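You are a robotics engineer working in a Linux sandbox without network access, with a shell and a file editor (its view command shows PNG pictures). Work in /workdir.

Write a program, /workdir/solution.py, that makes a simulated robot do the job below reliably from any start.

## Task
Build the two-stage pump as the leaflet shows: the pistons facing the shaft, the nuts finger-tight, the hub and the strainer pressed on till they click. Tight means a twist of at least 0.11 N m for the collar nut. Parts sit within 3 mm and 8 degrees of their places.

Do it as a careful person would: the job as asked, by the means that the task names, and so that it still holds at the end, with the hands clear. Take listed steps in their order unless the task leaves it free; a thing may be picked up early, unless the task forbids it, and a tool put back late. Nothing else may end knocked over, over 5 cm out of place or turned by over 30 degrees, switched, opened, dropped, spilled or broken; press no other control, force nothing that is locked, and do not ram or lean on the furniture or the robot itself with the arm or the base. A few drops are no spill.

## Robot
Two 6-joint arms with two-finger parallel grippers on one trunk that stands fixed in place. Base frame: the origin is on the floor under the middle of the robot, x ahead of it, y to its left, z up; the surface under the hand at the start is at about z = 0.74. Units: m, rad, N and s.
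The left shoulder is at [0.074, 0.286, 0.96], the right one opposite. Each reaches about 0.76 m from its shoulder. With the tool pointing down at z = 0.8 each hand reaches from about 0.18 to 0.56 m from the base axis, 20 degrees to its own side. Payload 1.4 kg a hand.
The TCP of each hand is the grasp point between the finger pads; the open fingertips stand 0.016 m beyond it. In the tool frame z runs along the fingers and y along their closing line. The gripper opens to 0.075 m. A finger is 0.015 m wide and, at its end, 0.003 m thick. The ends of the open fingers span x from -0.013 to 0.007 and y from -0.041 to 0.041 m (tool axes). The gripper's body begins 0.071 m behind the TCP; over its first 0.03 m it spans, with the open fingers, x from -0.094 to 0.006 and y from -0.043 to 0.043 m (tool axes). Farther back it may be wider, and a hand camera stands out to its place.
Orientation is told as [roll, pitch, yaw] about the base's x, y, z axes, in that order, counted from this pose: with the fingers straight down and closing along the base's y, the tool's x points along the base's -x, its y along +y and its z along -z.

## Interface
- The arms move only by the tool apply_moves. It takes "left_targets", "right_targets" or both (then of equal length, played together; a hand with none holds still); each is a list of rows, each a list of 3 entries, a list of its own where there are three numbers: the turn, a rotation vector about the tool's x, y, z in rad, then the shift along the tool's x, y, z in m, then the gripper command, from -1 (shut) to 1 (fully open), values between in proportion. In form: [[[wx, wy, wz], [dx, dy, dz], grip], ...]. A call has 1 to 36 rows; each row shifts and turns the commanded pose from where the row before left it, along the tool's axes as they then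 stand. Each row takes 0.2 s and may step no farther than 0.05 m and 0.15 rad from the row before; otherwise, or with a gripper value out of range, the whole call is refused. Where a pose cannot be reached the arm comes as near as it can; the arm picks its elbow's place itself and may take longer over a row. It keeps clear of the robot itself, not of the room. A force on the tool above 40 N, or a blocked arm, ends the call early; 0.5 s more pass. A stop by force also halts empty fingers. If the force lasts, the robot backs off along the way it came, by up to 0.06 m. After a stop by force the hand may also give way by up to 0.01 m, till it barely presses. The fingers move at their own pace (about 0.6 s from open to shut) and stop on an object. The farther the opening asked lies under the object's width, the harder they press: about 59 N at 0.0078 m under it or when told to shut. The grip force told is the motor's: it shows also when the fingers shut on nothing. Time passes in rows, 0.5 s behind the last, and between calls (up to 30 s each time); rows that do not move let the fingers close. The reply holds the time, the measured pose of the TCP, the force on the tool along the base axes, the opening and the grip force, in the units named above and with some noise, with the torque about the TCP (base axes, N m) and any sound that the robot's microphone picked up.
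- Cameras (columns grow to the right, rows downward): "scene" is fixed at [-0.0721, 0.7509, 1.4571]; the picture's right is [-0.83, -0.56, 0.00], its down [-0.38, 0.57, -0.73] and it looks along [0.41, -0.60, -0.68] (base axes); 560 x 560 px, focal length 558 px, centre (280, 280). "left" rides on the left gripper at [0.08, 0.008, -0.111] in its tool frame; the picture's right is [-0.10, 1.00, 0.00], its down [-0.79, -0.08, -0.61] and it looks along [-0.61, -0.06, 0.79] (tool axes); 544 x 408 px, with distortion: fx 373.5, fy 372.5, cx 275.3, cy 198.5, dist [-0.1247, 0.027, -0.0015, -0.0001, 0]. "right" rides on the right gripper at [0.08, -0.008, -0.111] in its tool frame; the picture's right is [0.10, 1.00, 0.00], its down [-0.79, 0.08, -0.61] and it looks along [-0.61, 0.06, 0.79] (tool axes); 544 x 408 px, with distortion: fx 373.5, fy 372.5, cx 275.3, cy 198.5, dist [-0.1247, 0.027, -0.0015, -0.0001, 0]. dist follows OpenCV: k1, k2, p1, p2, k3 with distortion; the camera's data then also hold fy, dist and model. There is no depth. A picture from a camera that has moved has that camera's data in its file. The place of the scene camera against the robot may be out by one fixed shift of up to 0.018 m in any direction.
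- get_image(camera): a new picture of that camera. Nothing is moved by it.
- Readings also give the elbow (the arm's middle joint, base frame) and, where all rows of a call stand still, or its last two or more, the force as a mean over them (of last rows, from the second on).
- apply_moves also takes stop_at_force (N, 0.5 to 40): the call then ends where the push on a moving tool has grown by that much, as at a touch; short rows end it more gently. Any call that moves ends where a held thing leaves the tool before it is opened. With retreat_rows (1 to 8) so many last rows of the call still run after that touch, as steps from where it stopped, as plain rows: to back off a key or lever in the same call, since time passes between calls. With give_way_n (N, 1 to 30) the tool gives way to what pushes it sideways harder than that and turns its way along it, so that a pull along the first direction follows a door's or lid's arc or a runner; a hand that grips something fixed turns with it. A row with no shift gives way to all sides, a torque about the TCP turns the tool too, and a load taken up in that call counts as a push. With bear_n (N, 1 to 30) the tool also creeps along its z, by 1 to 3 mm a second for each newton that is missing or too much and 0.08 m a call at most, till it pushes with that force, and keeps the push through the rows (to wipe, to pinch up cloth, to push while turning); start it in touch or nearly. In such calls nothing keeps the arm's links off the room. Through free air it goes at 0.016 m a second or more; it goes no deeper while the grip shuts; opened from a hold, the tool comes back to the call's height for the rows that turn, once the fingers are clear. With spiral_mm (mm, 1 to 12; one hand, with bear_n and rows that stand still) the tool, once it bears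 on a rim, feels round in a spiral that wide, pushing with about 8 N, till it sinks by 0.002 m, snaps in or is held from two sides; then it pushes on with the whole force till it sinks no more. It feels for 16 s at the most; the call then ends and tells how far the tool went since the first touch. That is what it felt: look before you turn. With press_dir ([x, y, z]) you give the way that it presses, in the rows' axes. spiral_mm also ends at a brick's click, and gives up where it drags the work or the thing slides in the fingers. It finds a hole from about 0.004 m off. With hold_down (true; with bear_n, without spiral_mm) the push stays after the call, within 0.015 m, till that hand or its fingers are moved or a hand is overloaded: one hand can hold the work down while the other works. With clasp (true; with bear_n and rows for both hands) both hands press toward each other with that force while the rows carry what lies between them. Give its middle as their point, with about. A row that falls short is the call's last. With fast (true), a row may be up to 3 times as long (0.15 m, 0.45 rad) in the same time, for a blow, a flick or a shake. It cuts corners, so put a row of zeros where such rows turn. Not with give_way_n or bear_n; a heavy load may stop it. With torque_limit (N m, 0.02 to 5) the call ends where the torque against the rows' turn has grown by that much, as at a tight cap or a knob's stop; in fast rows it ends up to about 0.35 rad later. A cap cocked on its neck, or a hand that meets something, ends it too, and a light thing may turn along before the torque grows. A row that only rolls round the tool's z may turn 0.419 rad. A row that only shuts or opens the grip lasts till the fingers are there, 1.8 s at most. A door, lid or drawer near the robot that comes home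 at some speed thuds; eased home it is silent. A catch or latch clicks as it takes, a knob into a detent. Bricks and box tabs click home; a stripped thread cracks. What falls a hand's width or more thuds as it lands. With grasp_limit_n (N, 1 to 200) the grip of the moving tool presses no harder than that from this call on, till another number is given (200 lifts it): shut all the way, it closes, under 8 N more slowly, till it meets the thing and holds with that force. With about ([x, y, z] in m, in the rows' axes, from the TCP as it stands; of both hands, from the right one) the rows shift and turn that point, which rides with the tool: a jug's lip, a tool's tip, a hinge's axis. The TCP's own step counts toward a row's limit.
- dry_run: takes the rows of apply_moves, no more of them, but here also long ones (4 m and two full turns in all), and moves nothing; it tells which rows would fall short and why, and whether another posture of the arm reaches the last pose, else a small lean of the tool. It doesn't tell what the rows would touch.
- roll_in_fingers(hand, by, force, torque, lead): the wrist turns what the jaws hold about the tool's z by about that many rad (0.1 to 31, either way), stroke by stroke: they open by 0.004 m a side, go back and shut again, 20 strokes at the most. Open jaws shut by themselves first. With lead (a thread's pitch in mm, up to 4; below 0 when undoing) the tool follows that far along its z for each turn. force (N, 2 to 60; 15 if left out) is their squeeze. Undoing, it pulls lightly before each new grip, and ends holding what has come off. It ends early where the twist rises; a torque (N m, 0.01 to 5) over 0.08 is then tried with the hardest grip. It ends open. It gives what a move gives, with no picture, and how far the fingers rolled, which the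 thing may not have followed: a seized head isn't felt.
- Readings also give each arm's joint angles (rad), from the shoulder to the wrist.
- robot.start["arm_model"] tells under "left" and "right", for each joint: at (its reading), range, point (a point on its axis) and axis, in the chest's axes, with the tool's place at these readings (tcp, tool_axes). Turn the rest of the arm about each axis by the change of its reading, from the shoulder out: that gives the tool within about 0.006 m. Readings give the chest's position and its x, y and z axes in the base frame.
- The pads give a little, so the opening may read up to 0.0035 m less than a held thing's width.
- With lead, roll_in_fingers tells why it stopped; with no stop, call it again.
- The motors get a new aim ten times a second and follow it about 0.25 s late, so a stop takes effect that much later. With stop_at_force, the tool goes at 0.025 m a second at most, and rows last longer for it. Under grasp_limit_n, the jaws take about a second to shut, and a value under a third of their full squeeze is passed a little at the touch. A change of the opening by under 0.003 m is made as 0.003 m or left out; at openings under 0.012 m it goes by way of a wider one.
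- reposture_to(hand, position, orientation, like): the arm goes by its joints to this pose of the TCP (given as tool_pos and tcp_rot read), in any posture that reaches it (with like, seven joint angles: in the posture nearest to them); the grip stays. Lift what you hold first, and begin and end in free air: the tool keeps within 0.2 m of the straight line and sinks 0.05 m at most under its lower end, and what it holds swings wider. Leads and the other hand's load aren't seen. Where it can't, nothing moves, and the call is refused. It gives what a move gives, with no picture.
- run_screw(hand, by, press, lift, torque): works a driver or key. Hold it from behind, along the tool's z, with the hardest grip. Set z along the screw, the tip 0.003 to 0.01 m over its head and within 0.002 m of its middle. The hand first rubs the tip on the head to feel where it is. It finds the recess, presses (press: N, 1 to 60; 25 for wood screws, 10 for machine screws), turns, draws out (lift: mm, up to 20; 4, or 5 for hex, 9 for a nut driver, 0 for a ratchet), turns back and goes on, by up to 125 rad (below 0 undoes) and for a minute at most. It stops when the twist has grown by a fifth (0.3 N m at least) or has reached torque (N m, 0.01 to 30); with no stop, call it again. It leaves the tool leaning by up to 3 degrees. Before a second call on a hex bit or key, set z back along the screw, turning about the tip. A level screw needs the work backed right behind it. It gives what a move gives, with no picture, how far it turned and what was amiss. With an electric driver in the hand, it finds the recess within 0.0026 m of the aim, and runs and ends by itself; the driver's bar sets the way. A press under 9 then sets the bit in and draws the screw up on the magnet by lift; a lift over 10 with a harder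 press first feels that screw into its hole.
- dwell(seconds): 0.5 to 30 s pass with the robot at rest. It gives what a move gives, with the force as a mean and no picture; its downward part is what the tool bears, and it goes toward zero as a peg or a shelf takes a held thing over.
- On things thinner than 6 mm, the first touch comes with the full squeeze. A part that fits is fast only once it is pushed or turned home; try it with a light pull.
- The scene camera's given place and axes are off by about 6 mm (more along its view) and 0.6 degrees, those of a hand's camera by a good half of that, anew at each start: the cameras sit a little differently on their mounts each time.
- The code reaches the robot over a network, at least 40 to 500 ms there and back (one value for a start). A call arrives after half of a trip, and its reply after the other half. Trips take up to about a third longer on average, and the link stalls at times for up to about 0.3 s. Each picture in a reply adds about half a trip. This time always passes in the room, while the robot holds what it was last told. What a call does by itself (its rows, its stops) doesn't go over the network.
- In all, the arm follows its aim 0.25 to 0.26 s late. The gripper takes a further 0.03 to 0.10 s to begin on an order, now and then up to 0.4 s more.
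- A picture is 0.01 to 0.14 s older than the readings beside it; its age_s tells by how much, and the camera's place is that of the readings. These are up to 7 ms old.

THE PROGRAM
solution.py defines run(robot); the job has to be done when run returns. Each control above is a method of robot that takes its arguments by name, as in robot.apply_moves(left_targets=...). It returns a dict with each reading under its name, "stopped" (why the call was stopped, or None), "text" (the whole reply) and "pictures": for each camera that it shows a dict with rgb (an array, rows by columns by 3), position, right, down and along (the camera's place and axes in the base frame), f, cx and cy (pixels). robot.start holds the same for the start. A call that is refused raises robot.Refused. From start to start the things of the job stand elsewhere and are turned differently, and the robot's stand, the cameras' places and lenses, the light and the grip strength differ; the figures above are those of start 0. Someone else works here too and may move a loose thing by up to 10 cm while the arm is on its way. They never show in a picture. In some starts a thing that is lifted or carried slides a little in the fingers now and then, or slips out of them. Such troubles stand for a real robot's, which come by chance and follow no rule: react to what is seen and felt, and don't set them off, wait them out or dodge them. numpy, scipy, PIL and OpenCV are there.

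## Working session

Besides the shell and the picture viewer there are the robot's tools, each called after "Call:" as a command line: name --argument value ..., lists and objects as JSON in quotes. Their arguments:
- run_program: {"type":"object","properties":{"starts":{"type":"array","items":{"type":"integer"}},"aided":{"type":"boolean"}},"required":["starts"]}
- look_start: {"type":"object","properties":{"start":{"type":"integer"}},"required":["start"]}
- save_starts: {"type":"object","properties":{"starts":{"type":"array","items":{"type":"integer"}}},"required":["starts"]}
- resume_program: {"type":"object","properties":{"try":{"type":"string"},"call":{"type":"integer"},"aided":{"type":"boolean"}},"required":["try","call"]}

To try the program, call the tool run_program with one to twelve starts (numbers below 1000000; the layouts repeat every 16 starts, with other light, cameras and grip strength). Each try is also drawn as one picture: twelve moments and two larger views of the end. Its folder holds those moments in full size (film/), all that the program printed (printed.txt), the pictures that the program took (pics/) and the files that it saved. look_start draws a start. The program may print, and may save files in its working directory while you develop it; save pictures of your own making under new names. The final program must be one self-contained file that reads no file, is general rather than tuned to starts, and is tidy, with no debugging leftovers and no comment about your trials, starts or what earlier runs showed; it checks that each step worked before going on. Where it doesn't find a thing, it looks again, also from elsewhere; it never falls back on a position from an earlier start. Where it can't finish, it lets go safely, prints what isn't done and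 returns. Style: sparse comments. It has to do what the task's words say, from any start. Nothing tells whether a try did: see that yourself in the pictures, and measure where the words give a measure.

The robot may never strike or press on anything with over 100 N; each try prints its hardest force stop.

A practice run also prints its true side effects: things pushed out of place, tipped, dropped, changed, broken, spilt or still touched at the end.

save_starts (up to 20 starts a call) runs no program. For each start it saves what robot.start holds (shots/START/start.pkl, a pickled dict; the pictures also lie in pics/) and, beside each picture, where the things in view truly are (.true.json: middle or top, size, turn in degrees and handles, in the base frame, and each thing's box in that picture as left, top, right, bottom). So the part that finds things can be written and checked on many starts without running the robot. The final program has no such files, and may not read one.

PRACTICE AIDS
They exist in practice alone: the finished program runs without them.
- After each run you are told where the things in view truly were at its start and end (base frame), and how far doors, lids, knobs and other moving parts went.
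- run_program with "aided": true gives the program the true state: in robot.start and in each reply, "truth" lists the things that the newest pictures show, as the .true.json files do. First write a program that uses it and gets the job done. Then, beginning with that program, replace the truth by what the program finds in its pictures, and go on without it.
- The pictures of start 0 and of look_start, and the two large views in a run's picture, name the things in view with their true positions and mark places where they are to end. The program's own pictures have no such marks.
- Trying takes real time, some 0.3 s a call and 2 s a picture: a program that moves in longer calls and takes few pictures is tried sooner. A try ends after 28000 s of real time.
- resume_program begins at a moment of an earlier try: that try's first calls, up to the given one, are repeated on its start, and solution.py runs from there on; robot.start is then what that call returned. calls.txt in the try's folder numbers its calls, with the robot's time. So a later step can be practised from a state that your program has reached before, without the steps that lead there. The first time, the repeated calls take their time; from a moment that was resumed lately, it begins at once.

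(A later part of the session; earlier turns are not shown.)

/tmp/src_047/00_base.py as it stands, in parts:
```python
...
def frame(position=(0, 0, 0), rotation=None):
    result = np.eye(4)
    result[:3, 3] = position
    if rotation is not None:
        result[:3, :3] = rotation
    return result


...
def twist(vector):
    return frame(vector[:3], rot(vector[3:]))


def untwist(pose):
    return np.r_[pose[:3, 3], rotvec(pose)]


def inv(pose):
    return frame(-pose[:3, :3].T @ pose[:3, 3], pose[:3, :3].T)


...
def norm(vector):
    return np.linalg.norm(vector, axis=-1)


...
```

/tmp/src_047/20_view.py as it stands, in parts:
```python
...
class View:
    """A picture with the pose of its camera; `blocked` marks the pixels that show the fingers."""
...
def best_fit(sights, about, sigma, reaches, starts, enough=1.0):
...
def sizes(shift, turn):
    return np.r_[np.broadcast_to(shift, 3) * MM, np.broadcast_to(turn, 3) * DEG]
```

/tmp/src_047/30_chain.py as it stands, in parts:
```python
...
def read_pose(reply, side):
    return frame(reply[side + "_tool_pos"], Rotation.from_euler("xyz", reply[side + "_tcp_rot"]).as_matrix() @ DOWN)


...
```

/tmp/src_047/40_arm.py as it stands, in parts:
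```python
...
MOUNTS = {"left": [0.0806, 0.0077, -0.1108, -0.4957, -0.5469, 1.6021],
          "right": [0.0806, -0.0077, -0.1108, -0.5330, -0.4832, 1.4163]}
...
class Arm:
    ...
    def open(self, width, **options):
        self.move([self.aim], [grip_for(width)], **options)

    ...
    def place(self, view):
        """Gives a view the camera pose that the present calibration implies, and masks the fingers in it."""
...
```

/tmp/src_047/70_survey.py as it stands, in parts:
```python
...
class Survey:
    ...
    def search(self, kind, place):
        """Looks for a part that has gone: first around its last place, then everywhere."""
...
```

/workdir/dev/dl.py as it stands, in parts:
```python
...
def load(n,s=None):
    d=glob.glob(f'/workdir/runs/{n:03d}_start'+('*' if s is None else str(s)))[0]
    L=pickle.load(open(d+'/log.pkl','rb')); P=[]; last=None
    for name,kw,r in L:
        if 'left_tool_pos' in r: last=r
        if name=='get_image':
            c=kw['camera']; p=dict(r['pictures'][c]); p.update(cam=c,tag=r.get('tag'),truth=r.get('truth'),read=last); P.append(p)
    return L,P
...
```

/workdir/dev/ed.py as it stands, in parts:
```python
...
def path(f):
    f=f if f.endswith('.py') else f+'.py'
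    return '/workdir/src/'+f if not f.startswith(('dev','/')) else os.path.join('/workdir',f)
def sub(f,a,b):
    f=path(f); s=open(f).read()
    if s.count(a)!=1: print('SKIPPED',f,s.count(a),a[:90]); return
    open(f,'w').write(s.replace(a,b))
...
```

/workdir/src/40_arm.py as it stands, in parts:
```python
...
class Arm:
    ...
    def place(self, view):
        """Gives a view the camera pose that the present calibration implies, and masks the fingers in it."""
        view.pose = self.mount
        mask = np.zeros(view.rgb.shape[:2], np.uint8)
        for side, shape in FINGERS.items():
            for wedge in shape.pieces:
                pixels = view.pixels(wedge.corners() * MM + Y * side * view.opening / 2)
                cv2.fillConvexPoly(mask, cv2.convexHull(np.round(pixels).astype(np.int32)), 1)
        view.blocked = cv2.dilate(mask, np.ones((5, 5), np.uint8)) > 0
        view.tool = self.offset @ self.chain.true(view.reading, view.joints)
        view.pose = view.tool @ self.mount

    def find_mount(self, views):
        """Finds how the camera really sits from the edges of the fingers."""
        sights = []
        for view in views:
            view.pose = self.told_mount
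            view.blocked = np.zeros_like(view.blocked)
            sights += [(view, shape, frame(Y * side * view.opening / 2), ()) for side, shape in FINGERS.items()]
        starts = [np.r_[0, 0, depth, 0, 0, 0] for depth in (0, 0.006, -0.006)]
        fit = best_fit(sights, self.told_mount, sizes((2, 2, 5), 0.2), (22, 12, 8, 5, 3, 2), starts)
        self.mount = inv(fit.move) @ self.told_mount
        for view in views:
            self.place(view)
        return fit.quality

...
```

```bash
cd /workdir/dev; cat > t76.py <<'E'
from lib import *
for f in sorted(glob.glob('/workdir/shots/*/start.pkl'),key=lambda f:int(f.split('/')[-2])):
    s=pickle.load(open(f,'rb')); out=[]
    for side in ('left','right'):
        v=View(s['pictures'][side]); m=inv(read_pose(s,side))@v.told
        out.append((untwist(inv(twist(np.array(MOUNTS[side])))@m)*1e3).round(1).tolist()+[v.focal[0],v.centre[0]])
    print(f.split('/')[-2],*out)
E
python t76.py
```

```text
0 [1.0, 0.0, -0.2, 0.5, -0.8, 0.0, np.float64(373.5), np.float64(275.3)] [0.2, -0.6, 0.2, 0.5, 0.4, -0.4, np.float64(373.5), np.float64(275.3)]
1 [0.6, 0.2, -0.5, -1.6, -2.1, -0.1, np.float64(373.5), np.float64(275.3)] [-0.2, -0.2, 0.2, 0.8, -1.7, -2.9, np.float64(373.5), np.float64(275.3)]
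2 [0.5, 0.0, -0.5, -0.7, 0.2, 2.0, np.float64(373.5), np.float64(275.3)] [-0.0, -0.5, -0.1, -1.6, 0.7, 0.2, np.float64(373.5), np.float64(275.3)]
3 [0.1, -0.0, -0.1, -1.3, -1.1, 0.4, np.float64(373.5), np.float64(275.3)] [-0.7, -0.2, 1.5, -1.3, -0.7, 0.0, np.float64(373.5), np.float64(275.3)]
4 [0.4, 0.2, -0.1, -1.0, 2.0, -0.2, np.float64(373.5), np.float64(275.3)] [0.3, -0.1, -0.1, -1.8, 0.9, -0.6, np.float64(373.5), np.float64(275.3)]
5 [-0.1, 0.1, 0.8, -0.6, -0.8, -0.2, np.float64(373.5), np.float64(275.3)] [-1.0, -0.1, 0.2, -1.1, 1.3, -1.8, np.float64(373.5), np.float64(275.3)]
6 [-0.1, 0.3, -0.2, 0.9, -0.2, -0.5, np.float64(373.5), np.float64(275.3)] [-0.9, -0.2, 0.3, 0.8, 0.5, -0.3, np.float64(373.5), np.float64(275.3)]
7 [0.5, 0.4, 0.4, -0.6, 2.2, -0.5, np.float64(373.5), np.float64(275.3)] [-0.1, 0.6, 0.5, -1.6, 1.8, -2.8, np.float64(373.5), np.float64(275.3)]
8 [0.5, 0.3, -0.0, 1.2, 1.8, -1.3, np.float64(373.5), np.float64(275.3)] [0.1, -0.3, 0.1, 1.3, 1.5, -2.2, np.float64(373.5), np.float64(275.3)]
9 [0.1, -0.2, -0.2, -1.5, -1.1, 1.1, np.float64(373.5), np.float64(275.3)] [0.1, -0.6, -0.0, -1.6, -1.0, 0.2, np.float64(373.5), np.float64(275.3)]
10 [0.0, 0.3, -0.2, 1.3, -0.2, -0.2, np.float64(373.5), np.float64(275.3)] [-0.5, -0.5, 0.2, 1.2, -0.8, 0.3, np.float64(373.5), np.float64(275.3)]
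11 [-0.2, -0.2, -0.3, -0.1, -0.1, -0.4, np.float64(373.5), np.float64(275.3)] [-0.6, -0.4, 0.0, -1.4, -0.4, -1.1, np.float64(373.5), np.float64(275.3)]
12 [0.5, 0.5, 0.3, -1.3, 1.2, 0.0, np.float64(373.5), np.float64(275.3)] [0.3, -0.1, 0.5, -1.2, 1.5, -1.8, np.float64(373.5), np.float64(275.3)]
13 [0.7, -0.0, -0.4, -1.2, -2.7, -0.2, np.float64(373.5), np.float64(275.3)] [0.2, -0.4, -0.1, -0.2, -2.6, -0.3, np.float64(373.5), np.float64(275.3)]
14 [-0.0, -0.5, -0.1, -0.4, 1.5, 0.3, np.float64(373.5), np.float64(275.3)] [-0.1, -0.3, 0.2, -0.2, -0.2, 0.0, np.float64(373.5), np.float64(275.3)]
15 [-0.1, 0.3, 0.2, -1.0, -0.6, 0.1, np.float64(373.5), np.float64(275.3)] [-0.9, 0.1, 0.3, -1.3, -0.3, -1.2, np.float64(373.5), np.float64(275.3)]
77 [0.1, 0.3, 0.1, -0.7, -1.2, -1.0, np.float64(373.5), np.float64(275.3)] [-0.6, 0.1, 0.3, -0.6, 0.3, -1.2, np.float64(373.5), np.float64(275.3)]
84 [0.1, 0.7, 5.3, 0.3, -0.9, -0.8, np.float64(373.5), np.float64(275.3)] [-0.4, 0.5, 0.7, 0.8, -0.3, -0.0, np.float64(373.5), np.float64(275.3)]
90 [-0.3, 0.6, 0.1, -1.8, 1.7, -0.3, np.float64(373.5), np.float64(275.3)] [-0.4, 0.2, 0.4, -1.0, 0.6, -0.2, np.float64(373.5), np.float64(275.3)]
```

```bash
cd /workdir; head -c 2500 runs/047_start84/mycalls.txt; echo; ls runs/047_start84 | tr '\n' ' '; ls runs/047_start84/pics | head -4; cat runs/047_start84/pics/$(ls runs/047_start84/pics | grep json | sed -n 2p); grep -n "class Rec" -A32 dev/dbg.py
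```

```text
1 apply_moves left rows 22 {} cpu 0.03 wall 3.80 sim 5.1 | [0.2144, 0.5198, 0.9607] [-0.3, 1.8, 0.2] [-0.02, 0.01, 0.05] op 0.0751 |  
      lead [0.4 1.6 -0.7 2.1 -3.9 -5.3]
2 get_image  rows 0 {'camera': 'left'} cpu 0.00 wall 2.32 sim 0.0 | None None None op None |  
3 apply_moves left rows 1 {} cpu 0.00 wall 0.67 sim 1.0 | [0.2145, 0.5197, 0.9606] [0.8, 0.0, -0.7] [0.0, 0.03, 0.04] op 0.04 |  
      lead [0.2 1.2 -0.4 1.5 -2.7 -0.7]
4 get_image  rows 0 {'camera': 'left'} cpu 0.00 wall 1.40 sim 0.0 | None None None op None |  
5 apply_moves left rows 1 {} cpu 0.00 wall 0.66 sim 1.1 | [0.2145, 0.5203, 0.9607] [-1.0, -0.8, -0.6] [0.0, 0.02, 0.02] op 0.0149 |  
      lead [0.2 0.6 -0.5 1.5 -2.7 -2.7]
6 get_image  rows 0 {'camera': 'left'} cpu 0.00 wall 1.68 sim 0.0 | None None None op None |  
7 apply_moves left rows 1 {} cpu 0.37 wall 1.07 sim 1.4 | [0.2145, 0.5203, 0.9607] [-0.4, -0.2, -0.5] [-0.02, 0.01, -0.01] op 0.0 |  
      lead [0.2 0.6 -0.5 1.5 -2.7 -2.7]
8 get_image  rows 0 {'camera': 'left'} cpu 0.00 wall 1.53 sim 0.0 | None None None op None |  
9 apply_moves right rows 22 {} cpu 0.01 wall 2.95 sim 5.1 | [0.2129, -0.5202, 0.9606] [-1.7, 0.5, -1.0] [0.02, 0.0, -0.01] op 0.0751 |  
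      lead [1.8 -0.8 -0.6 2.8 -4.1 3.6]
10 get_image  rows 0 {'camera': 'right'} cpu 0.00 wall 2.36 sim 0.0 | None None None op None |  
11 apply_moves right rows 1 {} cpu 0.00 wall 0.59 sim 1.1 | [0.2127, -0.5203, 0.9607] [-0.3, 0.1, 0.2] [0.02, -0.01, 0.02] op 0.04 |  
      lead [1.5 -0.4 -0.5 2.3 -5.1 3.7]
12 get_image  rows 0 {'camera': 'right'} cpu 0.00 wall 1.08 sim 0.0 | None None None op None |  
13 apply_moves right rows 1 {} cpu 0.00 wall 0.63 sim 1.0 | [0.2127, -0.5203, 0.9607] [0.8, -0.4, -0.3] [0.01, 0.0, -0.01] op 0.0149 |  
      lead [1.5 -0.4 -0.5 3.1 -4.5 -0.3]
14 get_image  rows 0 {'camera': 'right'} cpu 0.00 wall 1.21 sim 0.0 | None None None op None |  
15 apply_moves right rows 1 {} cpu 0.37 wall 0.79 sim 1.4 | [0.213, -0.5206, 0.9607] [-0.7, 0.7, -0.3] [0.0, 0.03, 0.01] op 0.0 |  
      lead [1.2 -0.1 -0.5 -1.2 3.4 1.8]
16 get_image  rows 0 {'camera': 'right'} cpu 0.00 wall 1.23 sim 0.0 | None None None op None |  
17 apply_moves left rows 23 {} cpu 0.02 wall 2.95 sim 5.3 | [0.3711, 0.0821, 0.9602] [-1.7, 1.4, -0.4] [-0.01, -0.01, -0.01] op 0.0 |  
      lead [2.5 -2.4 -0.2 1.6 -1.1 0.0]
18 get_image  rows 0 {'camera': 'left'} cpu 0.00 wall 1.50 sim 0.0 | None None None op None |  
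19 apply_moves left rows 14 {} cpu 2.43 wall 3.41 sim 5.9 | [0.38
calls.txt film film.png log.txt mycalls.txt pics printed.txt solution.py state_1.pkl state_10.pkl state_11.pkl state_12.pkl state_13.pkl state_14.pkl state_15.pkl state_16.pkl state_2.pkl state_3.pkl state_4.pkl state_5.pkl state_6.pkl state_7.pkl state_8.pkl state_9.pkl state_cal.pkl state_survey.pkl v 000_left.json
000_left.png
000_right.json
000_right.png
{"position": [0.2228, -0.1514, 1.1073], "right": [-0.1016, 0.9949, -0.0026], "down": [0.7833, 0.0816, 0.6162], "along": [0.6132, 0.0606, -0.7876], "f": 373.5, "cx": 275.3, "cy": 198.5, "fy": 372.5, "dist": [-0.1247, 0.027, -0.0015, -0.0001, 0], "model": "radial", "age_s": 0.032}3:class Rec:
4-    def __init__(s,robot,n=0): s.robot=robot; s.start=robot.start; s.n=n; s.Refused=robot.Refused; s.last=robot.start; s.seen=None; s.cpu=time.process_time(); globals().update(CALLS=open('mycalls.txt','w'),LOG=open('log.txt','w'))
5-    def __getattr__(s,name):
6-        f=getattr(s.robot,name)
7-        def call(**kw):
8-            t0=time.time(); c0=time.process_time(); r=f(**kw); s.n+=1
9-            rows=kw.get('left_targets') or kw.get('right_targets') or []; side='left' if 'left_targets' in kw else 'right'
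10-            extra=[l[:200] for l in r.get('text','').split('\n') if not l.startswith(('time','left_','right_','chest','left joints','right joints','stops so far'))] if name!='get_image' else ''
11-            CALLS.write(f"{s.n} {name} {side if rows else ''} rows {len(rows)} {({k:v for k,v in kw.items() if 'targets' not in k})} cpu {c0-s.cpu:.2f} wall {time.time()-t0:.2f} sim {r.get('time_s',0)-s.last['time_s'] if 'time_s' in r else 0:.1f} | {r.get(side+'_tool_pos')} {r.get(side+'_wrist_force')} {r.get(side+'_wrist_torque')} op {r.get(side+'_opening')} | {r.get('stopped') or ''} {extra or ''}\n"); CALLS.flush(); s.cpu=time.process_time()
12-            if 'time_s' in r: s.last=r
13-            if 'truth' in r and r['truth']: s.seen=r['truth']
14-            return r
15-        return call
16-REC=LOG=None; T0=time.time(); SHOWN=[0]
17-def fmt(a):
18-    if isinstance(a,(float,np.floating)): return '%.3g'%a
19-    if isinstance(a,np.ndarray): return '['+' '.join(('%.1f' if np.abs(a).max()>1.5 else '%.3f')%v for v in a.ravel())+']'
20-    if isinstance(a,list): return ' '.join(fmt(v) for v in a)
21-    return str(a)
22-def note(*a): print(f'{REC.n if REC else 0:4d}',*[fmt(v) for v in a],flush=True,file=LOG)
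23-def sounds(arm):
24-    return [l[:160] for l in arm.reply['text'].split('\n') if not l.startswith(('time','left_','right_','chest','left joints','right joints','stopped in','stops so'))]
25-def show(view,tag,sights):
26-    if REC is None: return
27-    os.makedirs('v',exist_ok=True); SHOWN[0]+=1
28-    px=[view.edges(*s[1:])[2] for s in sights]
29-    pickle.dump(dict(rgb=view.rgb,px=px,tag=tag,n=REC.n,pose=view.pose,tool=view.tool,side=view.arm.side,opening=view.opening,mount=view.arm.mount,
30-       truth=getattr(REC,'seen',None),solids=[(name_of(s[1]),s[2]) for s in sights],others=[(name_of(o[0]),o[1]) for o in sights[0][3]],
31-       cam=dict(focal=view.focal,centre=view.centre,dist=view.dist),pump=JOB.scene.pump),open(f'v/{REC.n:04d}_{SHOWN[0]:04d}_{tag}.pkl','wb'))
32-def named():
33-    d={'HOUSING':HOUSING}
34-    for k in KINDS: d['K:'+k.name]=k; d['S:'+k.name]=k.shape
35-    for n,v in globals().items():
```

```bash
cd /workdir; ls runs/047_start84/pics | sed -n 5,12p | tr '\n' ' '; cat > dev/t77.py <<'E'
from lib import *
import json,re
for d in sorted(glob.glob('/workdir/runs/04[237]_*')):
    last={}; rows={'left':[],'right':[]}; pics=sorted(f for f in glob.glob(d+'/pics/*.json') if '/000_' not in f and 'true' not in f); pics.sort(key=lambda f:int(f.split('/')[-1].split('_')[0])); k=0
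    if not os.path.exists(d+'/mycalls.txt'): continue
    for l in open(d+'/mycalls.txt'):
        w=l.split()
        if len(w)>2 and w[1]=='apply_moves': last[w[2]]=np.array(eval(re.search(r'\| (\[.*?\])',l).group(1)))
        elif len(w)>2 and w[1]=='get_image' and k<len(pics):
            side='left' if "'left'" in l else 'right'; j=json.load(open(pics[k])); k+=1
            if side not in pics[k-1].split('/')[-1]: break
            told=frame(j['position'],Rotation.from_matrix(np.array([j['right'],j['down'],j['along']]).T).as_matrix())
            r=told@inv(twist(np.array(MOUNTS[side]))); rows[side].append(told[:3,:3].T@(r[:3,3]-last[side])*1e3)
    print(d.split('/')[-1],*['%s n%d first4 %s med %s sd %s |'%(s[0],len(r),np.mean(r[:4],0).round(1),np.median(r,0).round(1),np.std(r,0).round(1)) for s,r in rows.items() if r])
E
cd dev; python t77.py
```

```text
000_scene.json 000_scene.png 003_left.json 003_left.png 005_left.json 005_left.png 007_left.json 007_left.png 042_start49 l n82 first4 [0.4 1.  0.1] med [0.6 0.4 0. ] sd [0.3 0.4 0.3] | r n87 first4 [ 0.1 -0.2  0.1] med [0.  0.4 0.5] sd [0.3 0.3 0.3] |
042_start50 l n120 first4 [-0.1  1.   0.4] med [0.2 0.3 0.1] sd [0.2 0.4 0.2] | r n69 first4 [ 0.3 -0.1  0.1] med [-0.5  0.3  0.4] sd [0.4 0.5 0.3] |
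042_start52 l n107 first4 [0.3 0.7 0.2] med [0.5 0.4 0.1] sd [0.3 0.4 0.3] | r n71 first4 [ 0.3 -0.1  0.1] med [0.  0.2 0.6] sd [0.3 0.4 0.3] |
042_start53 l n81 first4 [0.1 0.8 0.4] med [ 0.3  0.3 -0.1] sd [0.3 0.3 0.3] | r n102 first4 [ 0.1 -0.1  0.4] med [0.  0.1 0.9] sd [0.3 0.3 0.3] |
042_start54 l n125 first4 [0.5 0.5 0.1] med [ 0.5  0.  -0.2] sd [0.3 0.3 0.2] | r n59 first4 [ 0.2 -0.5  0.1] med [0.3 0.1 0.3] sd [0.2 0.4 0.2] |
042_start55 l n43 first4 [-0.   0.2  0. ] med [-0.   0.4  0.2] sd [0.3 0.3 0.2] | r n133 first4 [-0.1  0.2  0.7] med [-0.5 -0.1  0.4] sd [0.2 0.3 0.2] |
042_start56 l n151 first4 [-0.1  0.4 -0.1] med [0.  0.5 0.1] sd [0.2 0.2 0.3] | r n37 first4 [-0.3  0.5  0.6] med [-0.4  0.2  0.2] sd [0.3 0.3 0.5] |
042_start57 l n135 first4 [0.6 0.5 0.1] med [ 0.3  0.1 -0.2] sd [0.4 0.3 0.2] | r n46 first4 [-0.3 -0.3 -0.1] med [ 0.2 -0.2  0.2] sd [0.3 0.4 0.2] |
042_start59 l n48 first4 [-0.1  0.3 -0.2] med [0.2 0.4 0. ] sd [0.3 0.2 0.3] | r n131 first4 [-0.2  0.3  0.9] med [-0.5 -0.   0.2] sd [0.2 0.3 0.3] |
042_start60 l n72 first4 [-0.2  0.  -0.1] med [0.  0.7 0.2] sd [0.4 0.4 0.2] | r n117 first4 [-0.3  0.6  0.6] med [-0.7  0.1  0.3] sd [0.3 0.4 0.3] |
042_start61 l n98 first4 [0.6 0.7 0.1] med [ 0.6  0.3 -0.1] sd [0.3 0.3 0.3] | r n86 first4 [ 0.1 -0.2  0.2] med [0.1 0.1 0.6] sd [0.3 0.3 0.2] |
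042_start62 l n104 first4 [ 0.2 -0.1 -0.2] med [-0.1  0.3 -0.1] sd [0.3 0.3 0.2] | r n59 first4 [-0.5  0.   0.4] med [-0.3 -0.1 -0. ] sd [0.4 0.3 0.3] |
043_start63 l n41 first4 [0.5 0.6 0.4] med [ 0.4  0.2 -0.2] sd [0.3 0.4 0.3] | r n136 first4 [ 0.1 -0.  -0. ] med [0.1 0.1 0.3] sd [0.3 0.3 0.2] |
043_start64 l n109 first4 [0.5 0.4 0.1] med [ 0.4  0.2 -0.1] sd [0.3 0.4 0.3] | r n58 first4 [-0.2 -0.2  0.1] med [0.1 0.  0.2] sd [0.2 0.4 0.2] |
043_start65 l n12 first4 [-0.   0.5  0.2] med [0.4 0.4 0.2] sd [0.3 0.2 0.3] | r n5 first4 [0.1 0.2 0.4] med [-0.   0.2  0.4] sd [0.2 0.1 0. ] |
043_start66 l n103 first4 [ 0.3 -0.3 -0.4] med [-0.4  0.  -0.1] sd [0.4 0.4 0.3] | r n77 first4 [-1.1 -0.3  0.3] med [-0.2 -0.5 -0. ] sd [0.5 0.6 0.3] |
043_start67 l n63 first4 [-0.1  0.2 -0. ] med [0.2 0.3 0.2] sd [0.3 0.3 0.2] | r n106 first4 [-0.2  0.2  0.8] med [-0.4  0.2  0.3] sd [0.3 0.3 0.3] |
043_start68 l n107 first4 [ 0.1 -0.2 -0.2] med [0.1 0.5 0.2] sd [0.3 0.4 0.2] | r n54 first4 [-0.2  0.4  0.4] med [-0.4 -0.1  0.2] sd [0.3 0.4 0.3] |
043_start69 l n109 first4 [-0.2  0.9  0.1] med [0.3 0.5 0.2] sd [0.3 0.4 0.2] | r n97 first4 [0.1 0.1 0.4] med [-0.4  0.3  0.4] sd [0.3 0.3 0.3] |
043_start70 l n124 first4 [0.1 0.8 0.2] med [ 0.6  0.3 -0.1] sd [0.3 0.4 0.3] | r n74 first4 [ 0.4 -0.3  0.2] med [0.1 0.2 0.6] sd [0.4 0.4 0.3] |
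043_start71 l n50 first4 [0.3 0.  0.3] med [ 0.   0.2 -0.2] sd [0.2 0.3 0.3] | r n123 first4 [-0.5  0.   0.2] med [-0.2 -0.1 -0. ] sd [0.4 0.3 0.2] |
043_start72 l n166 first4 [-0.2  0.4 -0.4] med [-0.2  0.4  0.3] sd [0.3 0.4 0.3] | r n42 first4 [-0.4  0.4  0.6] med [-0.6  0.1  0.5] sd [0.3 0.3 0.3] |
043_start73 l n133 first4 [ 0.5 -0.1 -0.1] med [-0.1  0.1 -0.2] sd [0.4 0.4 0.3] | r n56 first4 [-0.7 -0.3  0.2] med [-0.  -0.4 -0. ] sd [0.4 0.4 0.3] |
043_start74 l n90 first4 [ 0.4 -0.1  0. ] med [-0.2  0.4 -0.1] sd [0.3 0.3 0.3] | r n79 first4 [-0.5  0.5  0.4] med [-0.4 -0.1 -0.1] sd [0.3 0.4 0.3] |
047_start75 l n54 first4 [-0.1  0.6 -0. ] med [-0.1  0.5  0.1] sd [0.4 0.3 0.3] | r n124 first4 [-0.   0.3  0.9] med [-0.6  0.1  0.6] sd [0.3 0.3 0.3] |
047_start76 l n73 first4 [0.4 1.  0.3] med [0.7 0.4 0.1] sd [0.3 0.3 0.3] | r n138 first4 [ 0.4 -0.1  0.3] med [0.2 0.2 0.6] sd [0.4 0.4 0.3] |
047_start77 l n86 first4 [ 0.2 -0.1 -0.3] med [-0.1  0.4  0.1] sd [0.2 0.3 0.2] | r n86 first4 [-0.6  0.4  0.6] med [-0.5 -0.2  0.1] sd [0.3 0.4 0.2] |
047_start79 l n41 first4 [ 0.5  0.1 -0.3] med [-0.   0.2 -0.1] sd [0.3 0.2 0.2] | r n138 first4 [-0.5 -0.   0.2] med [-0.3 -0.2 -0. ] sd [0.3 0.2 0.2] |
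047_start80 l n116 first4 [ 0.4  0.1 -0.3] med [-0.   0.2 -0.2] sd [0.3 0.3 0.2] | r n60 first4 [-0.5  0.3  0.2] med [-0.2 -0.  -0. ] sd [0.4 0.4 0.2] |
047_start81 l n74 first4 [ 0.6  0.3 -0.2] med [ 0.2  0.4 -0. ] sd [0.2 0.2 0.3] | r n84 first4 [-0.3  0.2  0.3] med [-0.2  0.1  0. ] sd [0.2 0.3 0.2] |
047_start82 l n100 first4 [-0.  -0.4 -0.2] med [-0.1  0.2  0.1] sd [0.2 0.3 0.3] | r n71 first4 [-0.4  0.6  0.4] med [-0.5 -0.2  0.1] sd [0.3 0.5 0.2] |
047_start83 l n81 first4 [ 0.1  0.3 -0.1] med [0.1 0.3 0.2] sd [0.2 0.2 0.2] | r n115 first4 [-0.1  0.4  0.8] med [-0.4 -0.   0.2] sd [0.2 0.2 0.3] |
047_start84 l n208 first4 [-0.1  0.5  4.9] med [0.3 0.5 5. ] sd [0.3 0.2 0.2] | r n58 first4 [0.1 0.3 0.7] med [-0.4  0.1  0.6] sd [0.4 0.3 0.2] |
047_start86 l n117 first4 [-0.2  0.4  0.1] med [0.2 0.5 0.2] sd [0.3 0.3 0.2] | r n58 first4 [0.  0.3 0.6] med [-0.4  0.1  0.6] sd [0.3 0.3 0.2] |
047_start88 l n174 first4 [0.5 0.4 0.1] med [ 0.5  0.1 -0.2] sd [0.3 0.3 0.3] | r n52 first4 [-0.1 -0.4 -0.1] med [ 0.2 -0.1  0.2] sd [0.3 0.4 0.3] |
047_start90 l n73 first4 [-0.3  0.3 -0.1] med [0.2 0.5 0.3] sd [0.3 0.2 0.2] | r n43 first4 [0.1 0.5 0.6] med [-0.4  0.2  0.4] sd [0.3 0.3 0.2] |
```

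```bash
cd /workdir; cat > dev/t78.py <<'E'
from lib import *
import json,re
D=[];NX=[]
for d in sorted(glob.glob('/workdir/runs/04[27]_*')):
    last={}; pics=sorted(f for f in glob.glob(d+'/pics/*.json') if '/000_' not in f and 'true' not in f); pics.sort(key=lambda f:int(f.split('/')[-1].split('_')[0])); k=0; seq=[]
    for l in open(d+'/mycalls.txt'):
        w=l.split()
        if len(w)>2 and w[1]=='apply_moves': last[w[2]]=np.array(eval(re.search(r'\| (\[.*?\])',l).group(1))); rows=int(w[4])
        elif len(w)>2 and w[1]=='get_image' and k<len(pics):
            side='left' if "'left'" in l else 'right'; j=json.load(open(pics[k])); k+=1
            told=frame(j['position'],Rotation.from_matrix(np.array([j['right'],j['down'],j['along']]).T).as_matrix())
            r=told@inv(twist(np.array(MOUNTS[side]))); seq.append((int(w[0]),side,rows,last[side],(r[:3,3]-last[side])*1e3))
    if d.endswith('76'):
        for s in seq[:6]+seq[30:62]: print(s[0],s[1][0],s[2],s[3].round(3),s[4].round(2))
    for a,b in zip(seq,seq[1:]):
        if a[1]==b[1]: D.append(np.r_[norm(a[3]-b[3])*1e3,b[4]-a[4],a[2],b[2]])
D=np.array(D)
for lo,hi in ((0,1),(1,4),(4,15),(15,50),(50,500)):
    m=(D[:,0]>=lo)&(D[:,0]<hi); print(lo,hi,m.sum(),(D[m,1:4].std(0)/2**.5).round(2),np.percentile(norm(D[m,1:4]),[50,90,99]).round(2))
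E
cd dev; python t78.py
```

```text
2 l 11 [0.21 0.52 0.96] [0.06 0.89 0.3 ]
4 l 1 [0.21 0.52 0.96] [0.46 0.83 0.51]
6 l 1 [0.21 0.52 0.96] [0.34 1.01 0.5 ]
8 l 1 [0.22 0.52 0.96] [0.31 0.97 0.52]
10 r 19 [ 0.22 -0.52  0.96] [ 0.44  0.17 -0.19]
12 r 1 [ 0.22 -0.52  0.96] [ 0.39  0.14 -0.3 ]
65 r 17 [ 0.4  -0.38  0.91] [ 0.52  0.93 -0.17]
67 r 13 [ 0.26 -0.35  0.91] [ 0.84  0.51 -0.38]
69 r 14 [ 0.47 -0.29  0.91] [ 0.52  0.74 -0.32]
71 r 20 [ 0.54 -0.28  0.91] [ 0.47  0.19 -0.15]
73 r 17 [ 0.25 -0.38  0.91] [ 0.64  0.29 -0.3 ]
75 r 15 [ 0.47 -0.35  0.91] [ 0.72  0.66 -0.34]
77 r 20 [ 0.47 -0.35  0.9 ] [0.84 0.4  0.08]
79 r 15 [ 0.26 -0.27  0.91] [ 0.88  0.62 -0.34]
81 r 16 [ 0.5  -0.11  0.91] [ 0.42  0.45 -0.23]
83 r 20 [ 0.5  -0.11  0.91] [ 0.44  0.43 -0.1 ]
85 r 13 [0.3  0.03 0.91] [0.06 0.72 0.06]
87 r 27 [0.21 0.08 0.91] [ 0.86  0.77 -0.6 ]
90 l 20 [0.36 0.42 0.91] [0.78 0.12 0.22]
92 l 34 [0.36 0.42 0.91] [0.04 0.39 0.31]
94 l 13 [0.31 0.33 0.91] [0.39 0.76 0.12]
96 l 16 [0.52 0.36 0.91] [0.85 0.56 0.19]
98 l 8 [0.52 0.24 0.91] [ 0.57  0.45 -0.29]
100 l 12 [0.36 0.18 0.91] [0.7  0.17 0.17]
103 r 24 [ 0.65 -0.02  0.84] [ 0.34  0.44 -0.35]
105 r 4 [ 0.65 -0.02  0.81] [ 0.1   0.06 -1.08]
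114 r 1 [ 0.64 -0.02  0.79] [ 0.37  0.2  -0.19]
116 r 16 [ 0.4  -0.19  0.8 ] [ 0.32  0.36 -0.45]
123 r 14 [ 0.39 -0.18  0.82] [ 0.61  0.39 -0.14]
125 r 3 [ 0.4  -0.18  0.8 ] [ 0.67  0.59 -0.13]
132 r 1 [ 0.4  -0.18  0.79] [0.43 0.98 0.06]
134 r 19 [ 0.5  -0.03  0.83] [ 0.84  0.39 -0.02]
140 r 1 [ 0.5  -0.03  0.82] [ 0.42  0.57 -0.11]
151 r 6 [ 0.5  -0.03  0.83] [0.99 0.43 0.04]
154 l 27 [0.49 0.2  0.82] [0.66 0.23 0.14]
156 l 4 [0.49 0.19 0.8 ] [ 0.54  0.35 -0.21]
163 l 1 [0.49 0.19 0.79] [0.74 0.15 0.52]
165 l 22 [0.33 0.09 0.82] [0.4  0.1  0.05]
0 1 153 [0.12 0.11 0.12] [0.16 0.46 0.76]
1 4 764 [0.22 0.21 0.26] [0.43 0.82 1.56]
4 15 881 [0.22 0.3  0.3 ] [0.44 0.91 1.84]
15 50 918 [0.26 0.29 0.25] [0.42 0.81 1.66]
50 500 1270 [0.39 0.39 0.27] [0.48 0.91 3.8 ]
```

```bash
cd /workdir; grep -n "told_mount\|MOUNTS\|\.told" src/* dev/dbg.py dev/t63.py | cut -c1-200; cat dev/ed.py; cat dev/t63.py
```

```text
src/20_view.py:16:        self.told = frame(picture["position"], Rotation.from_matrix(axes).as_matrix())
src/20_view.py:17:        self.pose = self.told
src/40_arm.py:7:MOUNTS = {"left": [0.0806, 0.0077, -0.1108, -0.4957, -0.5469, 1.6021],
src/40_arm.py:39:        self.told_mount = self.mount = twist(np.array(MOUNTS[side]))
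src/40_arm.py:210:        view.reading = view.told @ inv(self.told_mount)
src/40_arm.py:230:            view.pose = self.told_mount
src/40_arm.py:234:        fit = best_fit(sights, self.told_mount, sizes((2, 2, 5), 0.2), (22, 12, 8, 5, 3, 2), starts)
src/40_arm.py:235:        self.mount = inv(fit.move) @ self.told_mount
src/70_survey.py:82:        note("mount", arm.side, quality, untwist(inv(arm.told_mount) @ arm.mount) * 1e3)  #dbg
import os
def path(f):
    f=f if f.endswith('.py') else f+'.py'
    return '/workdir/src/'+f if not f.startswith(('dev','/')) else os.path.join('/workdir',f)
def sub(f,a,b):
    f=path(f); s=open(f).read()
    if s.count(a)!=1: print('SKIPPED',f,s.count(a),a[:90]); return
    open(f,'w').write(s.replace(a,b))
def span(f,a,b,new):
    f=path(f); s=open(f).read()
    if s.count(a)!=1: print('SKIPPED',f,s.count(a),a[:90]); return
    i=s.index(a); j=s.index(b,i) if b else len(s); open(f,'w').write(s[:i]+new+s[j:])
from t62 import *
def desc(p,seat):
    g=p.part.pose@p.grasp.pose
    return '%s%.1f%s%d%s'%('' if p.part.kind is seat.kind else '('+p.part.kind.name+')',p.cost,p.arm.side[0],round(math.asin(-g[2,0])/DEG),'/%d'%round(math.asin(g[2,1])/DEG) if abs(g[2,1])>.05 else '')+('D%s'%((p.goal-p.part.pose)[:2,3]*1e3).round() if not p.grasp.width else '')+('w%d'%(p.grasp.width*1e3) if p.grasp.width!=p.part.kind.grips[0].width else '')+('' if p.final else '>' if tilt_of(p.goal)<.1 else '~%d>'%(tilt_of(p.goal)/DEG))
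if not os.path.exists('/tmp/pool.pkl'):
    pool={}
    for n in range(16):
        a,sc=setup(n)
        for p in sc.parts: pool.setdefault(p.kind.name if p.kind in(PLATE,CARRIER,BOARD) else 'small',[]).append(p.middle[:2])
    pickle.dump(pool,open('/tmp/pool.pkl','wb'))
POOL=pickle.load(open('/tmp/pool.pkl','rb'))
def mkjob(seed):
    R=np.random.RandomState(seed); n=R.randint(16); r=Fake(n); j=Job(r); sc=j.scene
    m=R.randint(16); sc.pump=flat(P[m][0,3],P[m][1,3]+R.uniform(-.01,.01),TABLE)
    sc.guesses=[Part(BOARD,sc.on_pump(0,190,0))]; sc.sort_out()
    for kind in [PLATE,CARRIER]+[k for k in STEPS if k not in(PLATE,CARRIER)]:
        for t in range(3000):
            pl=POOL.get(kind.name,POOL['small']); xy=pl[R.randint(len(pl))]+R.normal(0,.012,2)
            if not(.19<xy[0]<.68): continue
            rest=kind.rests[1 if kind.usual>1 and R.rand()<.2 else 0]
            pose=flat(*xy,TABLE,R.uniform(0,6.28))@rest
            if any(norm(o.middle[:2]-xy)<o.kind.radius+kind.radius+.022 for o in sc.parts if o.kind is not BOARD): continue
            fl=sc.floor; cloud=carry(pose,kind.cloud); h=fl.grown(1.5)[fl.cells(cloud)]
            if h.max()-h.min()>.002 or h.max()>TABLE+.022: continue
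            pose=shifted(pose,Z*(h.max()-TABLE)); q=Part(kind,pose)
            if tilt_of(pose)>.5 and any(norm(cloud[:,:2]-o.middle[:2]).min()<o.kind.radius+.015 for o in sc.parts if o.kind is not BOARD): continue
            sc.guesses.append(q); sc.sort_out(); break
    sc.patch=ConvexHull(np.vstack([carry(p,s.hull)[:,:2] for s,p in sc.solids()])).equations
    return j
def play(j,out):
    sc,pl=j.scene,j.planner
    def early(q):
        seat=j.seat(q.kind)
        for _ in range(4):
            p=pl.choose(seat,[q],False)
            if not p: out.append('EARLY none '+q.kind.name+str(q.middle.round(2))); return
            out.append('EARLY '+q.kind.name+' '+desc(p,seat)); p.part.pose=p.goal; sc.sort_out()
            if p.part is q and q.upright and p.grasp.width: return
    for q in list(sc.loose()):
        if pl.shut_in(q): early(q)
    for kind in STEPS:
        seat=j.seat(kind); s=kind.name.split()[-1][:3]+' '
        for _ in range(6):
            loose=sc.loose(kind); way=[q for q in loose if sc.by_pump(q,.07)]
            p=pl.choose(seat,way or loose)
            if not p:
                q=loose[0]; s+='NONE%s rel%s t%d'%(q.middle.round(3),((q.middle-sc.pump[:3,3])*1e3).round(),tilt_of(q.pose)/DEG); q.pose=seat.goals[0]; q.fitted=True; sc.sort_out(); break
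            s+=desc(p,seat); p.part.pose=p.goal; p.part.fitted=p.final; sc.sort_out()
            if p.final: break
        else: s+='LOOP'; p.part.pose=seat.goals[0]; p.part.fitted=True; sc.sort_out()
        if '>' in s or 'NONE' in s or p.cost>2.5: out.append(s)
if __name__=='__main__':
  for n in map(int,sys.argv[1:]):
    j=mkjob(n); t=time.time(); out=[]; play(j,out)
    print(n,'%.0fs'%(time.time()-t),j.scene.pump[:2,3].round(2),', '.join(out),flush=True)
```

```bash
cd /workdir/dev; cat > /tmp/e.py <<'E'
from ed import *
sub('40_arm','''MOUNTS = {"left": [0.0806, 0.0077, -0.1108, -0.4957, -0.5469, 1.6021],
          "right": [0.0806, -0.0077, -0.1108, -0.5330, -0.4832, 1.4163]}
''','')
sub('40_arm','''        self.told_mount = self.mount = twist(np.array(MOUNTS[side]))
''','''        self.mount, self.told_mounts = None, []
''')
sub('40_arm','''        view.reading = view.told @ inv(self.told_mount)
        self.place(view)
''','''        self.told_mounts = self.told_mounts[-4:] + [untwist(inv(self.reading) @ view.told)]
        told_mount = twist(np.median(self.told_mounts, 0))
        view.reading = view.told @ inv(told_mount)
        self.mount = told_mount if self.mount is None else self.mount
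        self.place(view)
''')
sub('40_arm','''            view.pose = self.told_mount
''','''            view.pose = self.mount
''')
sub('40_arm','''(0, 0.006, -0.006)]
        fit = best_fit(sights, self.told_mount, sizes((2, 2, 5), 0.2), (22, 12, 8, 5, 3, 2), starts)
        self.mount = inv(fit.move) @ self.told_mount
''','''(0, 0.006, -0.006, 0.012, -0.012)]
        fit = best_fit(sights, self.mount, sizes((2, 2, 6), 0.2), (22, 12, 8, 5, 3, 2), starts)
        self.mount = inv(fit.move) @ self.mount
''')
sub('70_survey','untwist(inv(arm.told_mount) @ arm.mount)','untwist(inv(twist(arm.told_mounts[0])) @ arm.mount)')
E
PYTHONPATH=. python /tmp/e.py; cat t62.py | head -40; grep -n "^def untwist" -A6 ../src/00_base.py;  grep -n "^def twist" -A6 ../src/00_base.py; grep -n "def load_state" -A25 dbg.py
```

```text
from fake import *
import json
P=pickle.load(open('/workdir/tmp/pumps.pkl','rb'))
def setup(n):
    r=Fake(n); sc=Scene(); arms=[Arm(r,s,sc) for s in('left','right')]; sc.pump=flat(*P[n][:2,3],TABLE); O=sc.on_pump
    T={(t['name'],tuple(t['centre'])):t for f in glob.glob(f'../shots/{n}/pics/*.true.json') for t in json.load(open(f))['things']}
    sc.guesses=truth_parts([t for t in T.values() if t['name']!='gear board'])+[Part(BOARD,O(0,190,0))]; sc.sort_out()
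    sc.patch=ConvexHull(np.vstack([carry(p,s.hull)[:,:2] for s,p in sc.solids()])).equations
    return arms,sc
def draw(sc,im,o=(0,0),s=300):
    px=lambda p:np.c_[o[0]+(0.65-p[:,1])*s,o[1]+(0.75-p[:,0])*s].round().astype(np.int32)
    cv2.polylines(im,[px(np.array([[.155,-.435],[.155,.435]]))],0,(0,0,0))
    cv2.fillConvexPoly(im,cv2.convexHull(px(carry(sc.pump,HOUSING.hull))),(200,200,200))
    for p in sorted(sc.parts,key=lambda p:p.middle[2]):
        c=np.random.RandomState(KINDS.index(p.kind)).randint(0,220,3).tolist()
        cv2.fillConvexPoly(im,cv2.convexHull(px(carry(p.pose,p.kind.shape.hull))),c)
if __name__=='__main__':
    im=np.full((4*210,4*390,3),255,np.uint8)
    for n in range(16):
        a,sc=setup(n); o=(n%4*390,n//4*210); draw(sc,im,o); cv2.putText(im,str(n),(o[0]+5,o[1]+20),0,.6,(0,0,0))
        cv2.rectangle(im,o,(o[0]+390,o[1]+210),(0,0,0))
    cv2.imwrite('../tmp/v.png',im)
59:def untwist(pose):
60-    return np.r_[pose[:3, 3], rotvec(pose)]
61-
62-
63-def inv(pose):
64-    return frame(-pose[:3, :3].T @ pose[:3, 3], pose[:3, :3].T)
65-
55:def twist(vector):
56-    return frame(vector[:3], rot(vector[3:]))
57-
58-
59-def untwist(pose):
60-    return np.r_[pose[:3, 3], rotvec(pose)]
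61-
53:def load_state(path):
54-    d=named(); d['REC']=REC
55-    class U(pickle.Unpickler):
56-        def persistent_load(s,n): return globals()[n[2:]] if n.startswith('C:') else d[n]
57-    REC.n,job=U(open(path,'rb')).load(); return job
58-def truth_parts(T):
59-    out=[]
60-    for t in T:
61-        k=[k for k in KINDS if k.name==t['name']][0]; yaw=(t['yaw']+(90 if k in(PLATE,CARRIER) else 0))*DEG
62-        R=rot(Z*yaw) if t['tilt']<45 else rot(Z*(yaw+math.pi/2))@rot(Y*t['tilt']*DEG)
63-        out.append(Part(k,frame(np.array(t['centre'])-R@k.shape.middle,R)))
64-        if t['tilt']<45: out[-1].pose[2,3]=t['foot_top_z'][0]
65-    return out
66-
67-def dbg_lead(arm):
68-    if REC: CALLS.write('      lead %s\n'%fmt(gaps(arm.command[None],arm.reading[None])[0]*1e3))
69-
70-def dbg_start(job):
71-    global REC,JOB
72-    REC=Rec(job.arms[0].robot)
73-    if RESUME:
74-        job=load_state(RESUME); job.done=getattr(job,'done',len(job.scene.fitted()))
75-        for a in job.arms: a.scene=job.scene; a.__dict__.setdefault('failures',[])
76-        job.scene.ground=Scene().ground; job.scene.__dict__.setdefault('astray',set()); job.scene.__dict__.setdefault('clicked',False); job.placed=None; job.__dict__.setdefault('considered',[]); job.mishaps=(Trouble,REC.Refused,ValueError,IndexError,cv2.error)
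77-    for a in job.arms: a.robot=REC
78-    JOB=job; return job
```

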